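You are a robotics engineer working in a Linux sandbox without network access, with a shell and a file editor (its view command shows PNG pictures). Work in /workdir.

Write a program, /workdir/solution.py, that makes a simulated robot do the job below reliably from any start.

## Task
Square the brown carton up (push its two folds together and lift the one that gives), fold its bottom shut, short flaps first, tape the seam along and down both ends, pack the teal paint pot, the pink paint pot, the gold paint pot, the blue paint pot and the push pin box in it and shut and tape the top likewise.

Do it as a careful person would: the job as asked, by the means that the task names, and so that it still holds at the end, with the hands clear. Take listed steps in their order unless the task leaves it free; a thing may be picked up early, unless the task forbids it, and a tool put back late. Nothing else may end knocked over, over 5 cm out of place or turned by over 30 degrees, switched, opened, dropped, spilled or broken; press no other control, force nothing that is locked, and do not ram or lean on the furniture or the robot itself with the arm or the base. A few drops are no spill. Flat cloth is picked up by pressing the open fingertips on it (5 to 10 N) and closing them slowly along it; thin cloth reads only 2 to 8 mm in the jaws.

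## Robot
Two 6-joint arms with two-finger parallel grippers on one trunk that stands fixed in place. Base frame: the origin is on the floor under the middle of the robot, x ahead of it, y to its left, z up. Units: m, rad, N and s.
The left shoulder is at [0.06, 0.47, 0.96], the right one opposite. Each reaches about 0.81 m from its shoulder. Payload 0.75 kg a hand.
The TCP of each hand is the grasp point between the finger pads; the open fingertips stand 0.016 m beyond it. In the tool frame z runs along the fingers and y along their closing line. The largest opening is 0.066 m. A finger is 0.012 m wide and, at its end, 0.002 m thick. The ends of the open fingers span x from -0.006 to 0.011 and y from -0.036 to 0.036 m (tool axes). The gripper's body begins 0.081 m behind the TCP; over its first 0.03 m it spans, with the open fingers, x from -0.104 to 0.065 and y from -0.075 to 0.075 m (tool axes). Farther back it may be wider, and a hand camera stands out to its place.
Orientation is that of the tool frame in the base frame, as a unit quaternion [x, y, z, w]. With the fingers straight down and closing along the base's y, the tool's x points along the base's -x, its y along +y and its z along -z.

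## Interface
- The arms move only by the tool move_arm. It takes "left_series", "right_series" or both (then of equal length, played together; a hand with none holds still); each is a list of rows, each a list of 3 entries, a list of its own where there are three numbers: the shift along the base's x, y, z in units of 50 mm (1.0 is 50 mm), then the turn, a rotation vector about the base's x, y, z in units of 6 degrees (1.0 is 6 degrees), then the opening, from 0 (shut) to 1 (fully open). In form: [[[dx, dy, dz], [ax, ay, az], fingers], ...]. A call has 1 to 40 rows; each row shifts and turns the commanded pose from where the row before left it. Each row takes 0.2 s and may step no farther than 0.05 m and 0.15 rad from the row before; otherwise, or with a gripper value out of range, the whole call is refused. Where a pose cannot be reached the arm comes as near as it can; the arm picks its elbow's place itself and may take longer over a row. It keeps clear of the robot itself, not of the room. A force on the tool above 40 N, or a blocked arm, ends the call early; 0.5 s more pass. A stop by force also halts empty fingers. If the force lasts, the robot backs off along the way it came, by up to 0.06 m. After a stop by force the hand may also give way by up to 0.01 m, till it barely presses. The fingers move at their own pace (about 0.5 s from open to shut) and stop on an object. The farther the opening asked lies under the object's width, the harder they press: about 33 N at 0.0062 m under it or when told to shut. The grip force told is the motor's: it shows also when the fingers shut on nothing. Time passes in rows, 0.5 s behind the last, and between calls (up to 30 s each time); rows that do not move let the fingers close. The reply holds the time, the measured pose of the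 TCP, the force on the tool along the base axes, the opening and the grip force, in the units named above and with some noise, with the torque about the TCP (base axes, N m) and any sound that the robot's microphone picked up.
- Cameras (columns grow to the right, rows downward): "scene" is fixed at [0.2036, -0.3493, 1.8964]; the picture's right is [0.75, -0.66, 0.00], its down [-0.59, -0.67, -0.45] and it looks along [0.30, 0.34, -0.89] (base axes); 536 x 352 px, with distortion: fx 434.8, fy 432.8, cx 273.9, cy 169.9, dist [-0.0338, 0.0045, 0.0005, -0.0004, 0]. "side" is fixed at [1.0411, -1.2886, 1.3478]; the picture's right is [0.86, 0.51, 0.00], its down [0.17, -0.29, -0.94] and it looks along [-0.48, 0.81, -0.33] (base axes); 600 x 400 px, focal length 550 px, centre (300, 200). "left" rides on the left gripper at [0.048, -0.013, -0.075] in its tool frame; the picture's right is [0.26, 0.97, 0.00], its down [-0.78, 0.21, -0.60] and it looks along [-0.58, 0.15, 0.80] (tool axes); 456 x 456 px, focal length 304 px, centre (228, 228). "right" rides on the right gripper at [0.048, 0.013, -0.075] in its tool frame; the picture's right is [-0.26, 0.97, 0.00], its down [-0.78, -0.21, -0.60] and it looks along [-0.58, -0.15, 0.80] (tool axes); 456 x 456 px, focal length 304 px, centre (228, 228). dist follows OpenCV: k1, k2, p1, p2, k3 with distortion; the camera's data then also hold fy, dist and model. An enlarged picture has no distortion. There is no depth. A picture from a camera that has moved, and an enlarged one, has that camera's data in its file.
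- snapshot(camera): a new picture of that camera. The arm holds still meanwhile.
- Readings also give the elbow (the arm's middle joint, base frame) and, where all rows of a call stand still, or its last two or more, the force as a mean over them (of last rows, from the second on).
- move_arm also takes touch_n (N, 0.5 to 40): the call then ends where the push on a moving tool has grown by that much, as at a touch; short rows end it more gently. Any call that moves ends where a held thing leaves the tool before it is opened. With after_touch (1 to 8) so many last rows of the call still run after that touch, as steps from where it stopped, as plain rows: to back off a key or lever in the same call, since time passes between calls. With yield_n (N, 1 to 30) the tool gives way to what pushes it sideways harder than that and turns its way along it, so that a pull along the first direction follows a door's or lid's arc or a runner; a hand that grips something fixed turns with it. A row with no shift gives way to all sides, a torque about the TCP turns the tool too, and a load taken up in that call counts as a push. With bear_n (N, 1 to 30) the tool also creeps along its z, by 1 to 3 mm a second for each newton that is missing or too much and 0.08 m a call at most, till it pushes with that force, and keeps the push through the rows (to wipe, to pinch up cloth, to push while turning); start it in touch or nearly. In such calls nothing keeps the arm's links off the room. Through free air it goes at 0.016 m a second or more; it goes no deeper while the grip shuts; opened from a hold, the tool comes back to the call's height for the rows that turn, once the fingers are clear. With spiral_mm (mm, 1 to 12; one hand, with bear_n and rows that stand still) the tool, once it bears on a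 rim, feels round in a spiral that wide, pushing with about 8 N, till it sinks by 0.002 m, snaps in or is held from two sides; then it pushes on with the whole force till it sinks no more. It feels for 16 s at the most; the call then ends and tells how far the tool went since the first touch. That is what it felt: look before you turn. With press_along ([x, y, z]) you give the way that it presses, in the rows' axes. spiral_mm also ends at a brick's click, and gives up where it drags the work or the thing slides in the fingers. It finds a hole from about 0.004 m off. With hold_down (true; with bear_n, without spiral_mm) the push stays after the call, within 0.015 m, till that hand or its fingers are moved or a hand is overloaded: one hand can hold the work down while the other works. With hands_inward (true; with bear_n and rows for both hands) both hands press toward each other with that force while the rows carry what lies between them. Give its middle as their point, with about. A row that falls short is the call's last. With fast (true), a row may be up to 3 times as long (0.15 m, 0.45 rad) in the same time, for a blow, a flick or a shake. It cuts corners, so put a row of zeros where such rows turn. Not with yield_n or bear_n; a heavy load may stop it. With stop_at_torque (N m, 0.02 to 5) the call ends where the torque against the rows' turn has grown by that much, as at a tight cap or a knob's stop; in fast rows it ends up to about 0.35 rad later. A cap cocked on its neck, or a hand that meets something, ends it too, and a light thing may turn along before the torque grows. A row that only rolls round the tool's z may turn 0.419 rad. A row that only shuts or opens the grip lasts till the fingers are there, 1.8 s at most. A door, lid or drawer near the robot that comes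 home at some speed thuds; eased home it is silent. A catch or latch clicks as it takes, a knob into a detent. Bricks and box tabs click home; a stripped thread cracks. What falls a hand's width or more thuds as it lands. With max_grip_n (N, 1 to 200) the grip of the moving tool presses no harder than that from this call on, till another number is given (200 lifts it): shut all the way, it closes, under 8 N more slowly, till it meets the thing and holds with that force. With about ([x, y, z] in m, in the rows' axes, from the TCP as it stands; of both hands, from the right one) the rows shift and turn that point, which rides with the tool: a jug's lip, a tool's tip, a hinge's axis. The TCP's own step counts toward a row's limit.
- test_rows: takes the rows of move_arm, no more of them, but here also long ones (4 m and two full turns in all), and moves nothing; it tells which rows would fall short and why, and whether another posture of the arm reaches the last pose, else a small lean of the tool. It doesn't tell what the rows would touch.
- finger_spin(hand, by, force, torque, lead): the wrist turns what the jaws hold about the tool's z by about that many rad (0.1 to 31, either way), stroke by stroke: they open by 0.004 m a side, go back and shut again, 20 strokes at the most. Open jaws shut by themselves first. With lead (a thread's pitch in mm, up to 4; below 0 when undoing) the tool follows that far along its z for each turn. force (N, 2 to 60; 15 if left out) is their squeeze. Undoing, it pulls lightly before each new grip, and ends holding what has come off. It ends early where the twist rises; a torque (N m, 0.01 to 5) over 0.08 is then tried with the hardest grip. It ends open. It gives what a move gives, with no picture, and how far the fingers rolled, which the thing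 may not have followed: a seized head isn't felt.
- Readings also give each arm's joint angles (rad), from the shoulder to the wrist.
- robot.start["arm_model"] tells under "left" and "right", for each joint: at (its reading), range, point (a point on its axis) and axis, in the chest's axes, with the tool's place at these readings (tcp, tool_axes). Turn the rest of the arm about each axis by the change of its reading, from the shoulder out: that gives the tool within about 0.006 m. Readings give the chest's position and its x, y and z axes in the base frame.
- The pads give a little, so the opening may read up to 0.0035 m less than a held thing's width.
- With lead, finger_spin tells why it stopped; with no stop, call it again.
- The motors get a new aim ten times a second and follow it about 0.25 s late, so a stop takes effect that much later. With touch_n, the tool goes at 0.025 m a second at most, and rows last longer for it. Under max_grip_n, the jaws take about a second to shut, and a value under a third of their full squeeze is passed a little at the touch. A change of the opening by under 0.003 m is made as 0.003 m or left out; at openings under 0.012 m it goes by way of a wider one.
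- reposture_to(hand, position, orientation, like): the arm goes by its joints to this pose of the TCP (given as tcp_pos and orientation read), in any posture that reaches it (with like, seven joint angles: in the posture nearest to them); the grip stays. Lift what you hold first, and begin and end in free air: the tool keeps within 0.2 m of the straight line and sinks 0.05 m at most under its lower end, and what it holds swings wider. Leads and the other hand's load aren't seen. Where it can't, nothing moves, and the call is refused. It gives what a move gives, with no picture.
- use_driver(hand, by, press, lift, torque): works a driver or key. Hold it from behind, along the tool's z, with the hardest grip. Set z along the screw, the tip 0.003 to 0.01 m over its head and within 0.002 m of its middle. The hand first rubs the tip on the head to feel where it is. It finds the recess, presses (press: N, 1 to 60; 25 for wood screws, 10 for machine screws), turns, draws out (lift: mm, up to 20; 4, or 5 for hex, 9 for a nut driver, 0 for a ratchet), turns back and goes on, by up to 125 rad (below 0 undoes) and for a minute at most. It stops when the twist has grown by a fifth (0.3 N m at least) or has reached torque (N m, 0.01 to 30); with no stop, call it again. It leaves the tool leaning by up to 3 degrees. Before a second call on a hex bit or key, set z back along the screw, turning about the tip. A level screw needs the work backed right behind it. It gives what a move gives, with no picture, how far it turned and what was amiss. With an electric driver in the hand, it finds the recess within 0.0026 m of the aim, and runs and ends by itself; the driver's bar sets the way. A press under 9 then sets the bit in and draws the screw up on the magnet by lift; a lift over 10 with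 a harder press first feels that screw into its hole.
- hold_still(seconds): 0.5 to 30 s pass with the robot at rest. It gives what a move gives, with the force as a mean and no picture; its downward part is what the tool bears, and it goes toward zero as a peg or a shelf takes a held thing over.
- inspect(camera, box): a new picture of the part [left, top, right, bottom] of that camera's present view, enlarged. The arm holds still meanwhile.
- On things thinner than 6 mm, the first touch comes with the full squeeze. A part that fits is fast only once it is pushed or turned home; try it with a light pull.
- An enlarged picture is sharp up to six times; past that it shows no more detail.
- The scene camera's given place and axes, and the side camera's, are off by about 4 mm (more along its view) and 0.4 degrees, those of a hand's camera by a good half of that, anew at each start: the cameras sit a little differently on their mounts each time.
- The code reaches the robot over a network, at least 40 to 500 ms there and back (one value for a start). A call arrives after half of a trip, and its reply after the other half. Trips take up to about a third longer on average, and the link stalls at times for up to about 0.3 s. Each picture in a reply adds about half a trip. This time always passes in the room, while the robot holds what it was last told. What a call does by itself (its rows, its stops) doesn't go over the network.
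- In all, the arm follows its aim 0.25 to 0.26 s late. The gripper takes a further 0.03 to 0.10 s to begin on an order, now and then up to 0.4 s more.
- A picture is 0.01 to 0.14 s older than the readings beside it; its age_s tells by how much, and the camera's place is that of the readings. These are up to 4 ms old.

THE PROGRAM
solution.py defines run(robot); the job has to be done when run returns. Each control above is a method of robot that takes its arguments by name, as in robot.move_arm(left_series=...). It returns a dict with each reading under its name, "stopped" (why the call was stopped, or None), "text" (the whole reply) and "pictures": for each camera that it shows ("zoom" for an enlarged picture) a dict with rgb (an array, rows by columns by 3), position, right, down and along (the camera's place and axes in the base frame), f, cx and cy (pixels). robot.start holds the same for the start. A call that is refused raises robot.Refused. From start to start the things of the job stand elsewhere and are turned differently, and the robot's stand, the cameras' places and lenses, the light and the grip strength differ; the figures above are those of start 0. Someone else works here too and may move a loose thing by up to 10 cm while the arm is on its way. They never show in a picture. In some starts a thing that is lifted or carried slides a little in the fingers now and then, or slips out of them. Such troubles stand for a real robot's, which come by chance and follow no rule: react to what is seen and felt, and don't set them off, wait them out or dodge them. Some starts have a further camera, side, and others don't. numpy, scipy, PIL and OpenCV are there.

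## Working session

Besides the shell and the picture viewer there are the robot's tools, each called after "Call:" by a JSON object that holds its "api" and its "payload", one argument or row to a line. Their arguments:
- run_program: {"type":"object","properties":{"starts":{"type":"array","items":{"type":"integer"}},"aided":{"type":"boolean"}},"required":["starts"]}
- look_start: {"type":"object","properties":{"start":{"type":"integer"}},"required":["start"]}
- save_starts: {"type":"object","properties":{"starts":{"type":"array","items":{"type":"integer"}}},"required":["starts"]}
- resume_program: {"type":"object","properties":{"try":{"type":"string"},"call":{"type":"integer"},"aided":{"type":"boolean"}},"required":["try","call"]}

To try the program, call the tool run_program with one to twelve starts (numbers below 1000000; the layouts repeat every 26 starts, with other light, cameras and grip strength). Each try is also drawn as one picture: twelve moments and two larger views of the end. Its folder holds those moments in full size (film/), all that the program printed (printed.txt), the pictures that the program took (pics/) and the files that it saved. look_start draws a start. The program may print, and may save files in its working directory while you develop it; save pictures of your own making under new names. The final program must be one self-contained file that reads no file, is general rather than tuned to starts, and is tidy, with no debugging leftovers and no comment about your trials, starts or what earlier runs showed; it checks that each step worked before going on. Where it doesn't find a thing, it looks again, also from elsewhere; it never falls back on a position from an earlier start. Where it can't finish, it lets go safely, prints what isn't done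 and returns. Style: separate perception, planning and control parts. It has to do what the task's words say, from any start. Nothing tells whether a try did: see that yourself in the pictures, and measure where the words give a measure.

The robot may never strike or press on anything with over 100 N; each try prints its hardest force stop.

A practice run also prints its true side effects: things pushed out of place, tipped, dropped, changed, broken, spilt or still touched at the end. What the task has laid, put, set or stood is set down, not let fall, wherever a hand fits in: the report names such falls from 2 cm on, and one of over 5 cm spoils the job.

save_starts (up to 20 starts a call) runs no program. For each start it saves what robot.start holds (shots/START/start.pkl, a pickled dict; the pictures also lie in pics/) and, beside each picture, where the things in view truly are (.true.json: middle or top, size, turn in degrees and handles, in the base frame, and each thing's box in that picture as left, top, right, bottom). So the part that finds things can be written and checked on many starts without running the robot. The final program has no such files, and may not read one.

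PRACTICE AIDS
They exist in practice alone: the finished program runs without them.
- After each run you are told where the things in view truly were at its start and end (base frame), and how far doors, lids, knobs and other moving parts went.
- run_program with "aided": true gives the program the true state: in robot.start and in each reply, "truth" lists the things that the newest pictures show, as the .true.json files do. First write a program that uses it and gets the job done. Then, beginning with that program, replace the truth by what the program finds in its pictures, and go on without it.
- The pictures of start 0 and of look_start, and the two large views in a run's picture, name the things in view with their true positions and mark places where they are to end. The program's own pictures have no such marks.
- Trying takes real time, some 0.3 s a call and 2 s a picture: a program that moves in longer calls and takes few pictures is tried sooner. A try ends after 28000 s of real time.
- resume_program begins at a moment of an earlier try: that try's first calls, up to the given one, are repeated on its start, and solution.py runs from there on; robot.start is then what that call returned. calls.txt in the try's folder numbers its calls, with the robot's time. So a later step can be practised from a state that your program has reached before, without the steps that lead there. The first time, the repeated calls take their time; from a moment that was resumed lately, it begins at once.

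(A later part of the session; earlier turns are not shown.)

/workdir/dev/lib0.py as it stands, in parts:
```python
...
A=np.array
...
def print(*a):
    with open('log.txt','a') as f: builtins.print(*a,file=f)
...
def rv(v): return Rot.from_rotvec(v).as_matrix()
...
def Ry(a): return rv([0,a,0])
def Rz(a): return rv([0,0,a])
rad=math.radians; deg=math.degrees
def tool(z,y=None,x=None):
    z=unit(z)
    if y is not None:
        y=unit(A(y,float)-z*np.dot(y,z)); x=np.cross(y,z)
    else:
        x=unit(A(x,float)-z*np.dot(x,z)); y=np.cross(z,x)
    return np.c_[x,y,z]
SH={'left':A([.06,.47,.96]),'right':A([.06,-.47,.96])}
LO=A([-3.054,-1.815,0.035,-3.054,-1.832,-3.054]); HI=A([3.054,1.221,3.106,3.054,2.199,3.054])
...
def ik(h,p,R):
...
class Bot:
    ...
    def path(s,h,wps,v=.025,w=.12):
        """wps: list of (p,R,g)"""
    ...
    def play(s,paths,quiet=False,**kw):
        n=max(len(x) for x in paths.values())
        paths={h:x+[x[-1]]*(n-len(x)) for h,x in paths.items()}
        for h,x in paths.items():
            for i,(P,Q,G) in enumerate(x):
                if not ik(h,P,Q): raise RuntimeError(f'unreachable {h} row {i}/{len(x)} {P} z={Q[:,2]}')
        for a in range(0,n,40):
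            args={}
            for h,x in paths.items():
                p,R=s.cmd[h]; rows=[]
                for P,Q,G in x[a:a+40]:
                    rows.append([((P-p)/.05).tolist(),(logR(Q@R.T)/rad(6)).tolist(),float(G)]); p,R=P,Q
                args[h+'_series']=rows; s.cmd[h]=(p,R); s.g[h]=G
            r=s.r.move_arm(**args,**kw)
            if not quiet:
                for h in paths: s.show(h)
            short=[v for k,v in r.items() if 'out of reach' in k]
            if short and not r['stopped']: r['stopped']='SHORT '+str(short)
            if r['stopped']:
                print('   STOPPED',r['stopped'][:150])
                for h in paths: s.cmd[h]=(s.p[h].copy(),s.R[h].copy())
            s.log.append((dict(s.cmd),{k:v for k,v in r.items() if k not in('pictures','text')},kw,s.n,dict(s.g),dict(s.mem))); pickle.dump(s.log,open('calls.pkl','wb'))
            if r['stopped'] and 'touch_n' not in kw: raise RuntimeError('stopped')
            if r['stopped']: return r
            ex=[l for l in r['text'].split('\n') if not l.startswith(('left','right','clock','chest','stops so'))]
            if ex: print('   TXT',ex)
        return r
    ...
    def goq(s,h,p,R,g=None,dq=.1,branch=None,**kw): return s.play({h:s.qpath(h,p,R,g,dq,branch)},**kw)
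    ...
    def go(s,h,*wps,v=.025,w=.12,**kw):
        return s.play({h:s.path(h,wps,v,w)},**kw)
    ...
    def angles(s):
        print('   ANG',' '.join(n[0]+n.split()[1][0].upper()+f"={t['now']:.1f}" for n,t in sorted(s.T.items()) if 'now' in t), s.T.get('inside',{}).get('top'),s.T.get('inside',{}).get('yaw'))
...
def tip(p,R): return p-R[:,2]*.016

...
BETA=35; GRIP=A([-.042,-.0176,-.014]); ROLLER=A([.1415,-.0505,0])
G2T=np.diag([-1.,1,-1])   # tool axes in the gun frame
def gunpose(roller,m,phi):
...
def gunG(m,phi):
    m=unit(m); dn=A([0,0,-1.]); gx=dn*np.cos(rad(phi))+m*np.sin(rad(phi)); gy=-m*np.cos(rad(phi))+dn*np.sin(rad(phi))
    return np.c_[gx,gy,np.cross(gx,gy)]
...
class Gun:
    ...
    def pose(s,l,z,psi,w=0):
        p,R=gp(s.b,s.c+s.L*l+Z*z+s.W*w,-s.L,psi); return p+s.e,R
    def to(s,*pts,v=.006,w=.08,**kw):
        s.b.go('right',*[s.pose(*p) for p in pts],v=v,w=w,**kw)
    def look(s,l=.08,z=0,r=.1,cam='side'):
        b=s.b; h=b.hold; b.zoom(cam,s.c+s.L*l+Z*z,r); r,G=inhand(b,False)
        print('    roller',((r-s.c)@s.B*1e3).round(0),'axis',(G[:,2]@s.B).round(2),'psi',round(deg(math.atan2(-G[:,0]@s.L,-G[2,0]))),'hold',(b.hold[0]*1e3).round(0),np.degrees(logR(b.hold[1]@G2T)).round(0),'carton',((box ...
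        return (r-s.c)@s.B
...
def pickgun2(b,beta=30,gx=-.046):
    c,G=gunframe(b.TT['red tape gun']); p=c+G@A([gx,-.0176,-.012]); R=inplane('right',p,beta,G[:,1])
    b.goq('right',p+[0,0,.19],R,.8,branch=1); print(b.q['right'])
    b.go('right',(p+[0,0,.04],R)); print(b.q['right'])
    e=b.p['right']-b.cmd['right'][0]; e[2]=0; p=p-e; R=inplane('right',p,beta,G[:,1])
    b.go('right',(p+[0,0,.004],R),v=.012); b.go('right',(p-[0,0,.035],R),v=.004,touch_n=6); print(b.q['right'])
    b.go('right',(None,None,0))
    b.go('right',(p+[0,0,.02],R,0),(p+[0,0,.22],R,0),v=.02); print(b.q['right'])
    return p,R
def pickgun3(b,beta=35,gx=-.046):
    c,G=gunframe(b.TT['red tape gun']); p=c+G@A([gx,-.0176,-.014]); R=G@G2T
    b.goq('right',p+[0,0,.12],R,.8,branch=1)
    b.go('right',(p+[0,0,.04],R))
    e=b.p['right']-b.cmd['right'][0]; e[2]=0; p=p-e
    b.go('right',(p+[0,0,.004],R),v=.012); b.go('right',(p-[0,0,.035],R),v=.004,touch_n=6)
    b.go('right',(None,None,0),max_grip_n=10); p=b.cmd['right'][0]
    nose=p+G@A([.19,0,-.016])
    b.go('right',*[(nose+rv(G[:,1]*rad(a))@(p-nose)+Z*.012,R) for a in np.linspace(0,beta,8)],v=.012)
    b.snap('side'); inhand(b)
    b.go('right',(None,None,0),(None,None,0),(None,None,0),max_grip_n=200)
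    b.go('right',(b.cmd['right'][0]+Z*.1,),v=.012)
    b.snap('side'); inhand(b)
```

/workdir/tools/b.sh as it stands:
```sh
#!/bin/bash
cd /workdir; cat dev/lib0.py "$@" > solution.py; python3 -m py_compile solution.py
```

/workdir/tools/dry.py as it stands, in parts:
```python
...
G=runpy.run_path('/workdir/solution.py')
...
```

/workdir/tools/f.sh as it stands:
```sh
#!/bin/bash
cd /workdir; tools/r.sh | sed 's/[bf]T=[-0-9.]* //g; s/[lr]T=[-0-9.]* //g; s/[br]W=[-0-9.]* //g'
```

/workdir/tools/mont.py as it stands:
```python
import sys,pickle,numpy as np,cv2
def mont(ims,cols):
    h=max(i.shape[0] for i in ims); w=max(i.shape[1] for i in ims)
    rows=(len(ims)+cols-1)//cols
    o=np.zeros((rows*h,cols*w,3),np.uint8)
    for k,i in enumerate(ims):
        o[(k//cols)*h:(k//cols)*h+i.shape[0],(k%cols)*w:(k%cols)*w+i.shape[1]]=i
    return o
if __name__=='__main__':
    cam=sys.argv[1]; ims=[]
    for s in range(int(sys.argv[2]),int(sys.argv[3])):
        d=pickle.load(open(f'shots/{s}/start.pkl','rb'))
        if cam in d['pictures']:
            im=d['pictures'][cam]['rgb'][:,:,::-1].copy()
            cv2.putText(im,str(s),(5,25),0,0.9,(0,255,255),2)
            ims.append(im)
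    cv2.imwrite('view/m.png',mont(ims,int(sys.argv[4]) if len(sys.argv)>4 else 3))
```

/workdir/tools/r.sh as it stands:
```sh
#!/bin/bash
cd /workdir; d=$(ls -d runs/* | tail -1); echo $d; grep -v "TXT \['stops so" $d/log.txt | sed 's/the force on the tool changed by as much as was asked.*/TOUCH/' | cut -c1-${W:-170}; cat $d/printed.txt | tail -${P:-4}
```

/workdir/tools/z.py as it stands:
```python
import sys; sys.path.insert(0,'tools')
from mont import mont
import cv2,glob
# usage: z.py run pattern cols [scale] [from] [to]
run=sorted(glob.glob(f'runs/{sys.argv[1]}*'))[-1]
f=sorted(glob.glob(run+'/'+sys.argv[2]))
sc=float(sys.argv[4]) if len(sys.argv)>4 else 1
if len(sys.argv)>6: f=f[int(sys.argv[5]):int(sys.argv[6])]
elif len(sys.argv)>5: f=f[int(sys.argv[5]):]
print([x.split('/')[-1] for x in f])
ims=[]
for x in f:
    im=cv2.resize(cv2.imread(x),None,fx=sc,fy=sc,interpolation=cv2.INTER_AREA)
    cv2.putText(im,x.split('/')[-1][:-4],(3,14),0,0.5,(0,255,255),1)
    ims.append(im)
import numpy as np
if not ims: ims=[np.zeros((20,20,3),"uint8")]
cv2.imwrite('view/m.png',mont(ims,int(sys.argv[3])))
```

View /workdir/view/m.png

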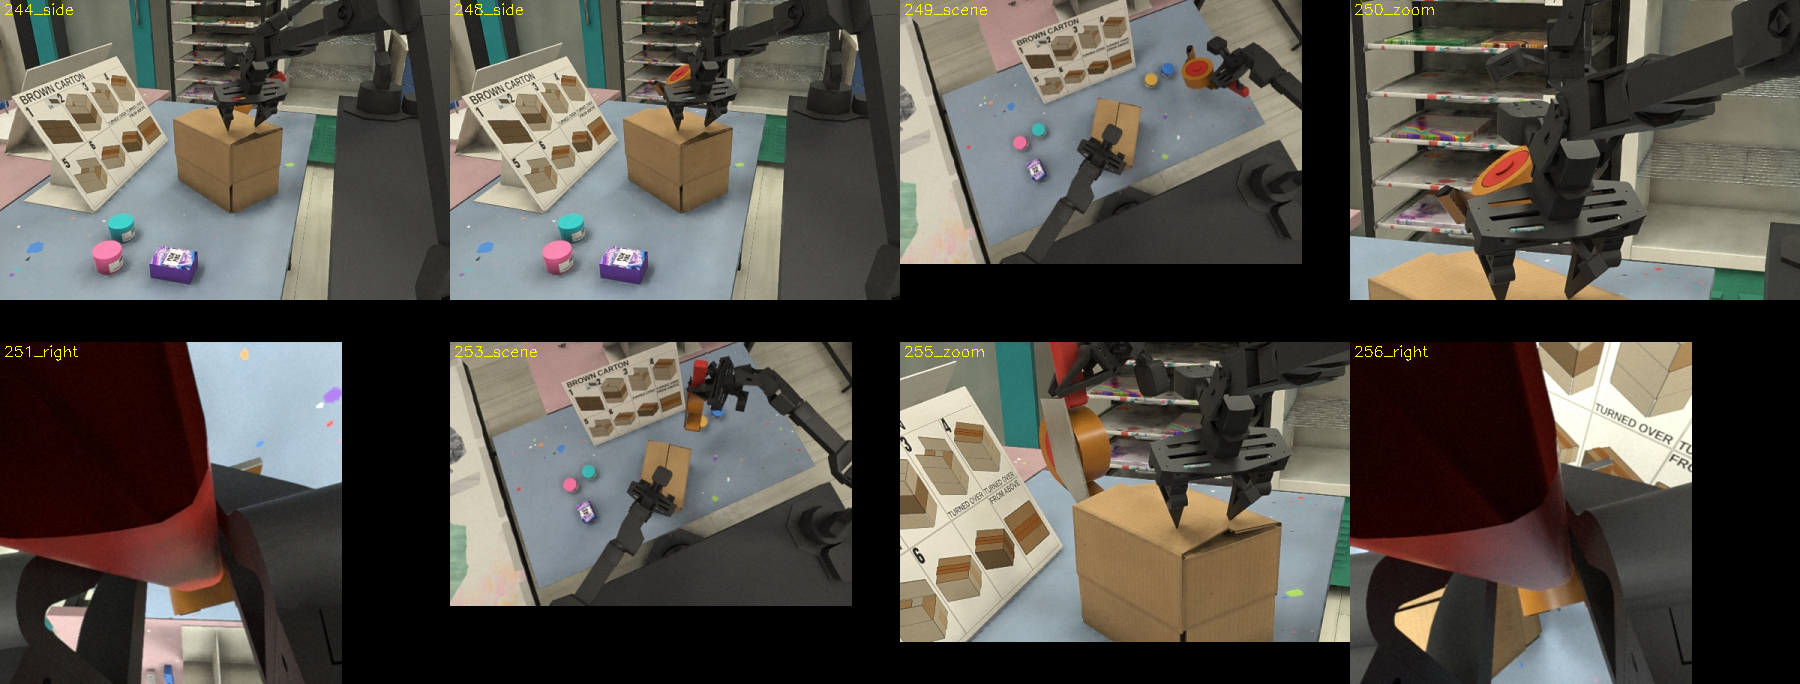

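```bash
cd /workdir && cat >> dev/lib0.py <<'E'
def seam(s,h=.109,r=.012):
    """point and normal (L,Z) of the roller's centre; s from the far edge's start (negative: far wall)"""
    q=np.pi/2*r
    if s<0: return A([h+r,s]),A([1.,0])
    if s<q: n=A([np.cos(s/r),np.sin(s/r)]); return A([h,0])+r*n,n
    s-=q
    if s<2*h: return A([h-s,r]),A([0,1.])
    s-=2*h
    if s<q: n=A([-np.sin(s/r),np.cos(s/r)]); return A([-h,0])+r*n,n
    return A([-h-r,q-s]),A([-1.,0])
def rollerat(g):
    b=g.b; G=b.R['right']@b.hold[1].T
    return (b.p['right']+G@(ROLLER-b.hold[0])-g.c)@g.B
def stroke(g,ss,psi,press=.022,look=()):
    b=g.b
    for s in ss:
        P,n=seam(s); t=A([-n[1],n[0]]); g.bt=getattr(g,'bt',0)
        Q=P-n*press+t*g.bt
        g.to((Q[0],Q[1],psi(s)),v=.012,quiet=True); r=rollerat(g)
        d=P-r[[0,2]]; g.bt=np.clip(g.bt+.6*d@t,-.03,.035); g.e=g.e-g.W*r[1]*.7
        print(f'  #{b.n} s {s*1e3:.0f} r',(r*1e3).round(0),'bt',round(g.bt*1e3),'F',(b.F['right']@g.B).round(0),'w',round(b.w['right']*1e3,1),'q',np.degrees(b.q['right'][3:5]).round(0))
        if any(abs(s-x)<1e-4 for x in look): g.look(P[0]*.8,r=.12)
E
sed -i "s/            if ex: print('   TXT',ex)/            if ex: print('   TXT',ex); s.heard=ex/" dev/lib0.py
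cat > dev/e31.py <<'E'
def run(robot):
    b=Bot(robot,('057',195,20))
    b.cmd['left']=(b.p['left'],b.R['left'])
    b.go('left',(b.p['left']-Z*.03,),v=.01)
    g=Gun(b); b.angles(); g.e=A([0,0,.018])
    for i in range(2):
        g.to((.135,-.05,8)); r=rollerat(g); g.e=g.e-g.W*r[1]-Z*(r[2]+.05)
    g.look(.1)
    psi=lambda s: np.interp(s,[0,.06,.12,.2,.24],[8,0,-5,-35,-52])
    stroke(g,[-.05,-.05,-.035,-.02,-.005,.005,.012,.02,.035,.05,.065],psi,look=(-.02,.02,.065))
    R=tool(-Z*.8-g.W*.6,x=-g.W); p=b.cmd['left'][0]
    b.go('left',(p+Z*.07,),(p+Z*.07+g.W*.1,)); s=g.c+g.W*.06+g.L*.0
    b.goq('left',tip(s+Z*.04,R),R,0,branch=1); b.go('left',(tip(s-Z*.025,R),),v=.01); b.angles()
    stroke(g,[.08,.1,.12,.14,.16,.18,.2,.22,.235,.245,.255,.27,.285,.30],psi,look=(.14,.235,.27,.30))
E
tools/b.sh dev/e31.py; python3 tools/dry.py .435 -.039 -33 2>&1 | tail -5
```

```text
    def goq(s,h,p,R,g=None,dq=.1,branch=None,**kw): return s.play({h:s.qpath(h,p,R,g,dq,branch)},**kw)
                                                                     ~~~~~~~^^^^^^^^^^^^^^^^^^^
  File "/workdir/solution.py", line 128, in qpath
    q1=min(sol,key=lambda q:np.abs(q-q0).sum())
ValueError: min() iterable argument is empty
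```

```bash
cd /workdir && sed -i 's/R=tool(-Z\*.8-g.W\*.6,x=-g.W)/R=tool(-Z*.72-g.W*.6+g.L*.3,x=-g.W)/' dev/e31.py; tools/b.sh dev/e31.py; python3 tools/dry.py .435 -.039 -33 2>&1 | tail -5; grep -A1 "  q " /tmp/dry/log.txt; grep " s " /tmp/dry/log.txt | awk '{print $3,$(NF-1),$NF}' | tr '\n' ' '
```

```text
dry ok
   q [-0.73  0.36  1.56 -0.1   0.79  0.22] -> [-0.63  0.66  1.08 -0.73  1.1  -1.26]
#216 l p 469 22 966 e 0 0 0 | 0 0 -0 F -1 -1 5 w 0.0
-50 [47. 43.] -50 [47. 43.] -35 [45. 45.] -20 [43. 47.] -5 [41. 49.] 5 [40. 49.] 12 [40. 48.] 20 [40. 47.] 35 [37. 44.] 50 [34. 41.] 65 [31. 38.] 80 [28. 35.] 100 [22. 33.] 120 [15. 31.] 140 [-7. 28.] 160 [150. -29.] 180 [132. -35.] 200 [120. -42.] 220 [111. -50.] 235 [106. -56.] 245 [105. -57.] 255 [105. -57.] 270 [104. -56.] 285 [102. -55.] 300 [101. -55.] 
```

```bash
cd /workdir && python3 - <<'E'
import sys; sys.path.insert(0,'dev')
from lib0 import *
import builtins; print=builtins.print
import lib0
lib0.LO[:]=-9; lib0.HI[:]=9
for sched in ([8,0,-5,-35,-52],[8,-5,-30,-50,-52],[8,-30,-50,-52,-52]):
 for beta in (30,38):
  for cx,cy,yaw in ((.43,-.04,-33),(.40,-.06,-22),(.42,-.09,-25)):
    L=Rz(rad(yaw))[:,0]; s=f'b{beta} {cx} {cy} {yaw}: '
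    for top in (.914,.839):
        d=0;Q=[]
        for ss in np.arange(-.05,.31,.01):
            P,n=seam(ss); psi=np.interp(ss,[0,.06,.12,.2,.24],sched)
            G=gunG(-L,psi); r=A([cx,cy,top])+L*P[0]+Z*P[1]
            p=r+G@(A([-.05,-.0176,-.012])-ROLLER); R=G@Ry(-rad(beta))@G2T
            q=ik('right',p,R); d=max(d,np.linalg.norm(p-R[:,2]*.2-SH['right']))
            if q: Q.append(q[0])
        Q=np.degrees(np.unwrap(Q,axis=0))
        s+=f'd {d:.3f} q3 {Q[:,3].min():.0f}..{Q[:,3].max():.0f} q4>{Q[:,4].min():.0f} q5 {Q[:,5].min():.0f}..{Q[:,5].max():.0f} | '
    print(sched[1:3],s)
E
```

```text
[0, -5] b30 0.43 -0.04 -33: d 0.539 q3 -84..56 q4>24 q5 120..230 | d 0.510 q3 -92..70 q4>10 q5 102..243 | 
[0, -5] b30 0.4 -0.06 -22: d 0.551 q3 -95..59 q4>18 q5 113..242 | d 0.523 q3 -106..68 q4>5 q5 99..259 | 
[0, -5] b30 0.42 -0.09 -25: d 0.546 q3 -96..59 q4>18 q5 111..243 | d 0.518 q3 -107..68 q4>4 q5 97..260 | 
[0, -5] b38 0.43 -0.04 -33: d 0.563 q3 -74..42 q4>37 q5 133..220 | d 0.532 q3 -80..51 q4>23 q5 120..232 | 
[0, -5] b38 0.4 -0.06 -22: d 0.573 q3 -82..46 q4>31 q5 125..231 | d 0.543 q3 -91..53 q4>18 q5 113..246 | 
[0, -5] b38 0.42 -0.09 -25: d 0.568 q3 -83..47 q4>30 q5 123..232 | d 0.538 q3 -92..54 q4>17 q5 111..248 | 
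[-5, -30] b30 0.43 -0.04 -33: d 0.539 q3 -84..56 q4>22 q5 120..230 | d 0.510 q3 -92..70 q4>9 q5 102..243 | 
[-5, -30] b30 0.4 -0.06 -22: d 0.551 q3 -95..59 q4>15 q5 113..242 | d 0.523 q3 -106..68 q4>2 q5 97..259 | 
[-5, -30] b30 0.42 -0.09 -25: d 0.546 q3 -96..59 q4>14 q5 111..243 | d 0.518 q3 -107..68 q4>1 q5 93..260 | 
[-5, -30] b38 0.43 -0.04 -33: d 0.563 q3 -74..42 q4>35 q5 133..220 | d 0.532 q3 -80..51 q4>22 q5 120..232 | 
[-5, -30] b38 0.4 -0.06 -22: d 0.573 q3 -82..46 q4>28 q5 125..231 | d 0.543 q3 -91..53 q4>15 q5 113..246 | 
[-5, -30] b38 0.42 -0.09 -25: d 0.568 q3 -83..47 q4>27 q5 123..232 | d 0.538 q3 -92..54 q4>14 q5 111..248 | 
[-30, -50] b30 0.43 -0.04 -33: d 0.539 q3 -84..56 q4>20 q5 120..230 | d 0.510 q3 -99..70 q4>7 q5 102..244 | 
[-30, -50] b30 0.4 -0.06 -22: d 0.551 q3 -95..59 q4>11 q5 113..242 | d 0.523 q3 60..261 q4>2 q5 -113..108 | 
[-30, -50] b30 0.42 -0.09 -25: d 0.546 q3 -96..59 q4>11 q5 111..243 | d 0.518 q3 61..260 q4>3 q5 -112..107 | 
[-30, -50] b38 0.43 -0.04 -33: d 0.563 q3 -74..42 q4>32 q5 133..220 | d 0.532 q3 -83..51 q4>20 q5 120..232 | 
[-30, -50] b38 0.4 -0.06 -22: d 0.573 q3 -82..46 q4>24 q5 125..231 | d 0.543 q3 -96..53 q4>12 q5 113..246 | 
[-30, -50] b38 0.42 -0.09 -25: d 0.568 q3 -83..47 q4>23 q5 123..232 | d 0.538 q3 -98..54 q4>11 q5 111..248 | 
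```

```bash
cd /workdir && python3 - <<'E'
s=open('dev/lib0.py').read()
s=s.replace("G2T=np.diag([-1.,1,-1])","G2T=np.diag([1.,-1,-1])")
s=s.replace("""p=c+G@A([gx,-.0176,-.014]); R=G@G2T
""","""p=c+G@A([gx,-.0176,-.014]); R=G@G2T
    for k in (0,1,-1,2,-2,3,-3,4,-4):
        Q=rv(G[:,0]*rad(k))@R
        qs=[ik('right',p+Z*h,Q) for h in (0,.06,.12,.2)]
        if all(qs) and all(abs(q[0][5])<3.02 and q[0][5]*qs[0][0][5]>0 for q in qs): R=Q; print('lean',k,qs[0][0]); break
""")
s=s.replace("""b.go('right',(p+[0,0,.004],R),v=.012); b.go('right',(p-[0,0,.035],R),v=.004,touch_n=6)
    b.go('right',(None,None,0),max_grip_n=10); p=b.cmd['right'][0]""","""b.go('right',(p-[0,0,.018],R),v=.008)
    b.go('right',(None,None,0),max_grip_n=10); p=b.p['right']""")
open('dev/lib0.py','w').write(s)
s=open('dev/e31.py').read()
a=s.index("    b=Bot"); c=s.index("    g=Gun(b)")
s=s[:a]+"""    b=Bot(robot,('057',178,20))
    b.TT['red tape gun']={'centre': [0.442, -0.421, 0.769],'yaw':10}
    pickgun3(b,42); g=Gun(b)
    b.goq('right',*g.pose(.17,.04,5,-.06),0,branch=1); g.to((.15,-.03,8),v=.012)
"""+s[c:]
open('dev/e31.py','w').write(s)
E
tools/b.sh dev/e31.py; python3 tools/dry.py .435 -.039 -33 2>&1 | tail -5; grep "  q \|lean" /tmp/dry/log.txt; grep " s " /tmp/dry/log.txt | awk '{print $3,$(NF-1),$NF}' | tr '\n' ' '
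```

```text
dry ok
lean 2 [0.0492 0.4305 2.142  0.0638 0.5744 2.9627]
   q [ 0.35 -0.12  1.98  0.37  0.9   1.8 ] -> [0.05 0.13 2.07 0.04 0.95 2.99]
   q [0.07 0.17 1.65 0.04 1.33 3.03] -> [ 0.27  0.39  1.04  0.73  1.05 -0.83]
   q [-0.73  0.33  1.5  -0.09  0.88  0.21] -> [-0.63  0.66  1.08 -0.73  1.1  -1.26]
-50 [47. 43.] -50 [47. 43.] -35 [45. 45.] -20 [43. 47.] -5 [41. 49.] 5 [40. 49.] 12 [40. 48.] 20 [40. 47.] 35 [37. 44.] 50 [34. 41.] 65 [31. 38.] 80 [28. 35.] 100 [22. 33.] 120 [15. 31.] 140 [-7. 28.] 160 [-30. 29.] 180 [-48. 35.] 200 [-60. 42.] 220 [-69. 50.] 235 [-74. 56.] 245 [-75. 57.] 255 [-75. 57.] 270 [-76. 56.] 285 [-78. 55.] 300 [-79. 55.] 
```

Call:
{"api": "resume_program", "payload": {
  "try": "057_start20",
  "call": 178,
  "aided": true
}}

```text
start 20: the program ran to its end; ended at 472 s after 51 calls; force stops 0; side effects: kit carton right bottom is still touched; kit gun is still touched; kit carton back bottom is still touched; kit carton front bottom is still touched; picture: runs/058_start20/film.png
truly, at the start (base frame, m): brown carton middle [0.43, 0.025, 0.742], turned -90.0 degrees; teal paint pot middle [0.59, 0.215, 0.76], turned -79.0 degrees; brown carton inside top [0.388, 0.025, 0.818], turned -90.0 degrees; pink paint pot middle [0.57, 0.3, 0.76], turned -76.0 degrees; gold paint pot middle [0.605, -0.285, 0.76], turned -99.0 degrees; blue paint pot middle [0.62, -0.37, 0.76], turned -103.0 degrees; push pin box middle [0.45, 0.28, 0.757], turned -87.0 degrees; brown carton back bottom flap middle [0.344, -0.125, 0.751], turned to 0.0 degrees (shut 90.0, open 0.0); brown carton back wall middle [0.43, -0.125, 0.751], turned to 178.0 degrees (shut 90.0, open 0.0); brown carton front bottom flap middle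 [0.344, 0.025, 0.742], turned to 0.0 degrees (shut 90.0, open 0.0); brown carton left bottom flap middle [0.348, 0.055, 0.748], turned to 0.0 degrees (shut 90.0, open 0.0); brown carton back top flap middle [0.516, -0.125, 0.751], turned to 0.0 degrees (shut 90.0, open 0.0); brown carton left wall middle [0.43, 0.055, 0.748], turned to 2.0 degrees (shut 90.0, open 0.0); brown carton front top flap middle [0.516, 0.025, 0.742], turned to 0.0 degrees (shut 90.0, open 0.0); brown carton left top flap middle [0.512, 0.055, 0.748], turned to 0.0 degrees (shut 90.0, open 0.0); red tape gun middle [0.442, -0.421, 0.769], turned 10.0 degrees
truly, at the end (base frame, m): brown carton middle [0.394, 0.079, 0.864], turned -65.0 degrees; teal paint pot middle [0.59, 0.215, 0.76], turned -79.0 degrees; brown carton inside top [0.464, 0.11, 0.906], turned -65.0 degrees; pink paint pot middle [0.57, 0.3, 0.76], turned -76.0 degrees; gold paint pot middle [0.605, -0.285, 0.76], turned -99.0 degrees; blue paint pot middle [0.62, -0.37, 0.76], turned -103.0 degrees; push pin box middle [0.447, 0.281, 0.757], turned -88.0 degrees; brown carton right bottom flap middle [0.496, 0.043, 0.894], turned to 112.6 degrees (shut 90.0, open 0.0); brown carton right wall middle [0.51, 0.01, 0.864], turned to 87.5 degrees (shut 90.0, open 0.0); red tape gun middle [0.277, 0.069, 1.009], turned -36.0 degrees; brown carton front bottom flap middle [0.415, 0.088, 0.943], turned to 36.1 degrees (shut 90.0, open 0.0); brown carton back bottom flap middle [0.502, 0.121, 0.917], turned to 82.5 degrees (shut 90.0, open 0.0); brown carton back wall middle [0.536, 0.137, 0.864], turned to 92.5 degrees (shut 90.0, open 0.0); brown carton right top flap middle [0.509, 0.011, 0.781], turned to -0.0 degrees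 (shut 90.0, open 0.0); brown carton left bottom flap middle [0.435, 0.169, 0.909], turned to 88.9 degrees (shut 90.0, open 0.0); brown carton front top flap middle [0.394, 0.079, 0.778], turned to 0.3 degrees (shut 90.0, open 0.0)
truly, parts that move: brown carton back bottom flap turns from 90 (shut) to 0 (open) degrees: 0 at the start, 0 to 90.3 on the way, 82.5 at the end; brown carton back wall turns from 90 (shut) to 0 (open) degrees: 178 at the start, 89.3 to 178 on the way, 92.5 at the end; brown carton front bottom flap turns from 90 (shut) to 0 (open) degrees: 0 at the start, 0 to 90.3 on the way, 36.1 at the end; brown carton left bottom flap turns from 90 (shut) to 0 (open) degrees: 0 at the start, 0 to 90 on the way, 88.9 at the end; brown carton back top flap turns from 90 (shut) to 0 (open) degrees: 0 at the start, -9.7 to 7.8 on the way, 1.4 at the end; brown carton left wall turns from 90 (shut) to 0 (open) degrees: 2 at the start, 2 to 90.7 on the way, 87.4 at the end; brown carton front top flap turns from 90 (shut) to 0 (open) degrees: 0 at the start, 0 to 0.3 on the way, 0.3 at the end; brown carton left top flap turns from 90 (shut) to 0 (open) degrees: 0 at the start, -0.6 to 0 on the way, -0.5 at the end
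```

```bash
cd /workdir && W=170 P=1 tools/f.sh; python3 tools/z.py 058 'pics/*zoom.png' 4 .7
```

```text
runs/058_start20
lean 2 [0.0492 0.4305 2.142  0.0638 0.5744 2.9627]
   q [ 0.35 -0.12  1.98  0.37  0.9   1.8 ] -> [0.05 0.13 2.07 0.04 0.95 2.99]
#179 r p 401 -445 889 e 1 1 14 | 1 2 0 F 1 -0 2 w 52.6
#180 r p 400 -446 809 e -0 0 14 | 1 2 0 F 2 2 2 w 52.6
#181 r p 400 -447 756 e -0 -0 19 | 1 2 -0 F -4 -1 18 w 52.4
#182 r p 403 -461 756 e 3 -15 19 | 0 1 -1 F -0 -7 16 w 21.1
#183 r p 454 -454 895 e -9 -3 4 | 1 3 -0 F -8 -2 -4 w 19.9
   inhand [-56.6 -12.4 -19.6] [ 19.  -39.6  -7.7] roller [ 620.5 -445.5  780.6] axis [0.581 0.404 0.706] gx [ 0.71  0.18 -0.68]
#185 r p 454 -454 895 e -8 -3 4 | 1 3 -0 F -8 -1 -4 w 19.6
#186 r p 458 -454 984 e -4 -3 -7 | 1 5 -0 F 1 -1 -8 w 19.6
   inhand [-56.  -16.  -18.5] [  7.3 -42.5  -2.2] roller [ 611.  -453.5  853.2] axis [0.702 0.205 0.682] gx [ 0.67  0.15 -0.73]
   inhand [-56.  -12.7 -19.4] [ 16.9 -39.9  -6. ] roller [ 620.7 -449.6  864.4] axis [0.619 0.366 0.695] gx [ 0.69  0.16 -0.7 ]
   q [0.03 0.17 1.59 0.04 1.39 2.99] -> [ 0.38  0.42  0.91  0.33  1.02 -0.32]
#189 r p 605 -194 1138 e 1 -3 -10 | -1 2 -1 F -13 -6 -10 w 19.6
#190 r p 626 -141 1063 e -1 -5 -11 | -1 1 -1 F -13 -7 -8 w 19.6
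   inhand [-57.3 -11.9 -17.6] [  2.6 -42.1  -6. ] roller [ 575.3 -122.3  867.2] axis [-0.737 -0.675  0.038] gx [-0.06  0.01 -1.  ]
   ANG bB=90.3 fB=90.3 lB=90.0 lW=87.5 rB=90.0 [0.438, -0.034, 0.906] -33.0
#192 r p 614 -127 1063 e -2 2 -10 | -1 1 -1 F -15 -7 -9 w 19.4
#193 r p 618 -125 1058 e -1 -0 -6 | -1 1 -1 F -6 -3 -4 w 19.4
    roller [131.  -5. -49.] axis [ 0.01 -1.    0.05] psi 9 hold [-61. -13. -16.] [  4. -41.  -6.] carton [0. 0.] -33.0
  #195 s -50 r [122.  -6. -66.] bt 9 F [14. 15. -1.] w 19.6 q [30. 57.]
  #196 s -50 r [122.  -4. -52.] bt 11 F [ -2. -10.  -9.] w 19.6 q [30. 59.]
  #197 s -35 r [121.   0. -29.] bt 7 F [ -5. -16. -10.] w 19.6 q [28. 63.]
  #198 s -20 r [121.   2. -16.] bt 5 F [ -6. -16. -12.] w 19.6 q [27. 66.]
    roller [124.  -4. -19.] axis [ 0.02 -1.    0.05] psi 7 hold [-60. -13. -16.] [  5. -41.  -7.] carton [0. 0.] -33.0
  #200 s -5 r [121.   1.  -6.] bt 5 F [ -3. -11. -10.] w 19.6 q [27. 69.]
  #201 s 5 r [121.   1.  -7.] bt 12 F [ 5.  3. -2.] w 19.6 q [26. 69.]
  #202 s 12 r [120.   0. -20.] bt 24 F [15. 18.  1.] w 19.6 q [25. 65.]
   TXT ['heard: rip']
  #203 s 20 r [116.  -1. -26.] bt 29 F [14. 16.  1.] w 19.8 q [24. 60.]
    roller [123.  -9. -29.] axis [ 0.05 -1.    0.06] psi 3 hold [-60. -12. -17.] [  7. -41. -10.] carton [0. 0.] -33.0
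  #205 s 35 r [114.  -4. -27.] bt 35 F [16. 16. -0.] w 19.9 q [20. 56.]
  #206 s 50 r [107.  -6. -28.] bt 35 F [17. 14. -1.] w 20.9 q [15. 54.]
  #207 s 65 r [ 97.  -1. -28.] bt 35 F [17. 15. -1.] w 22.8 q [12. 52.]
    roller [123. -10. -28.] axis [ 0.   -1.    0.09] psi -12 hold [-58. -12. -17.] [  4. -40. -14.] carton [0. 0.] -33.0
#209 l p 450 102 960 e 6 -6 -5 | 1 0 1 F 8 -8 0 w 65.9
   q [-0.73  0.33  1.5  -0.09  0.88  0.21] -> [-0.62  0.66  1.08 -0.73  1.1  -1.24]
#210 l p 474 24 962 e 3 -3 -4 | 3 1 -1 F -11 9 -2 w 0.0
#211 l p 477 20 916 e 5 -7 15 | 1 0 -0 F 2 -0 9 w 0.0
   ANG bB=85.7 fB=47.5 lB=89.2 rB=97.7 [0.438, 0.092, 0.906] -45.0
  #212 s 80 r [ 28.   9. -26.] bt 23 F [ 7. 16.  2.] w 19.6 q [10. 51.]
  #213 s 100 r [ 27.   4. -25.] bt 22 F [ 7. 14. -0.] w 19.6 q [ 7. 49.]
  #214 s 120 r [ 24.  -3. -25.] bt 32 F [ 9. 13. -0.] w 19.6 q [ 2. 48.]
  #215 s 140 r [  6.  -2. -24.] bt 35 F [ 8.  7. -2.] w 19.8 q [-15.  47.]
    roller [ 14.  -6. -19.] axis [ 0.02 -1.    0.09] psi -18 hold [-53. -11. -17.] [  7. -42. -10.] carton [-61. 131.] -61.0
   TXT ['heard: snap']
  #217 s 160 r [-15.  -1. -11.] bt 35 F [  8. -10.  -5.] w 20.7 q [-30.  50.]
  #218 s 180 r [-85.   8. -12.] bt 15 F [ 3. -9. -6.] w 18.8 q [-40.  53.]
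  #219 s 200 r [-89.   8.  -5.] bt 5 F [ 1.  2. -1.] w 18.8 q [-49.  56.]
  #220 s 220 r [-97.  -4. -12.] bt 2 F [ 5. -8. -6.] w 18.6 q [-58.  61.]
  #221 s 235 r [-109.   -1.  -15.] bt 1 F [  7. -11.  -5.] w 18.6 q [-64.  66.]
    roller [-120.  -11.   -6.] axis [-0.01 -1.    0.07] psi -49 hold [-45. -15. -20.] [  5. -40.  -5.] carton [-57. 135.] -65.0
  #223 s 245 r [-102.    1.  -13.] bt -1 F [  7. -12.  -6.] w 18.6 q [-65.  66.]
  #224 s 255 r [-100.    1.  -10.] bt -6 F [-1.  2. -6.] w 18.6 q [-65.  67.]
  #225 s 270 r [-101.    1.  -14.] bt -6 F [-6.  9. -2.] w 18.6 q [-66.  66.]
    roller [-114.   -9.   -9.] axis [-0.01 -1.    0.07] psi -51 hold [-47. -13. -20.] [  5. -40.  -5.] carton [-57. 135.] -65.0
  #227 s 285 r [-101.    1.  -27.] bt -5 F [-4.  7. -2.] w 18.6 q [-67.  65.]
  #228 s 300 r [-101.    0.  -38.] bt -1 F [-2.  3. -1.] w 18.6 q [-68.  64.]
    roller [-117.   -9.  -35.] axis [-0.01 -1.    0.05] psi -49 hold [-46. -13. -20.] [  5. -40.  -4.] carton [-57. 135.] -65.0
['254_zoom.png', '259_zoom.png', '264_zoom.png', '268_zoom.png', '277_zoom.png', '283_zoom.png', '287_zoom.png', '290_zoom.png']
```

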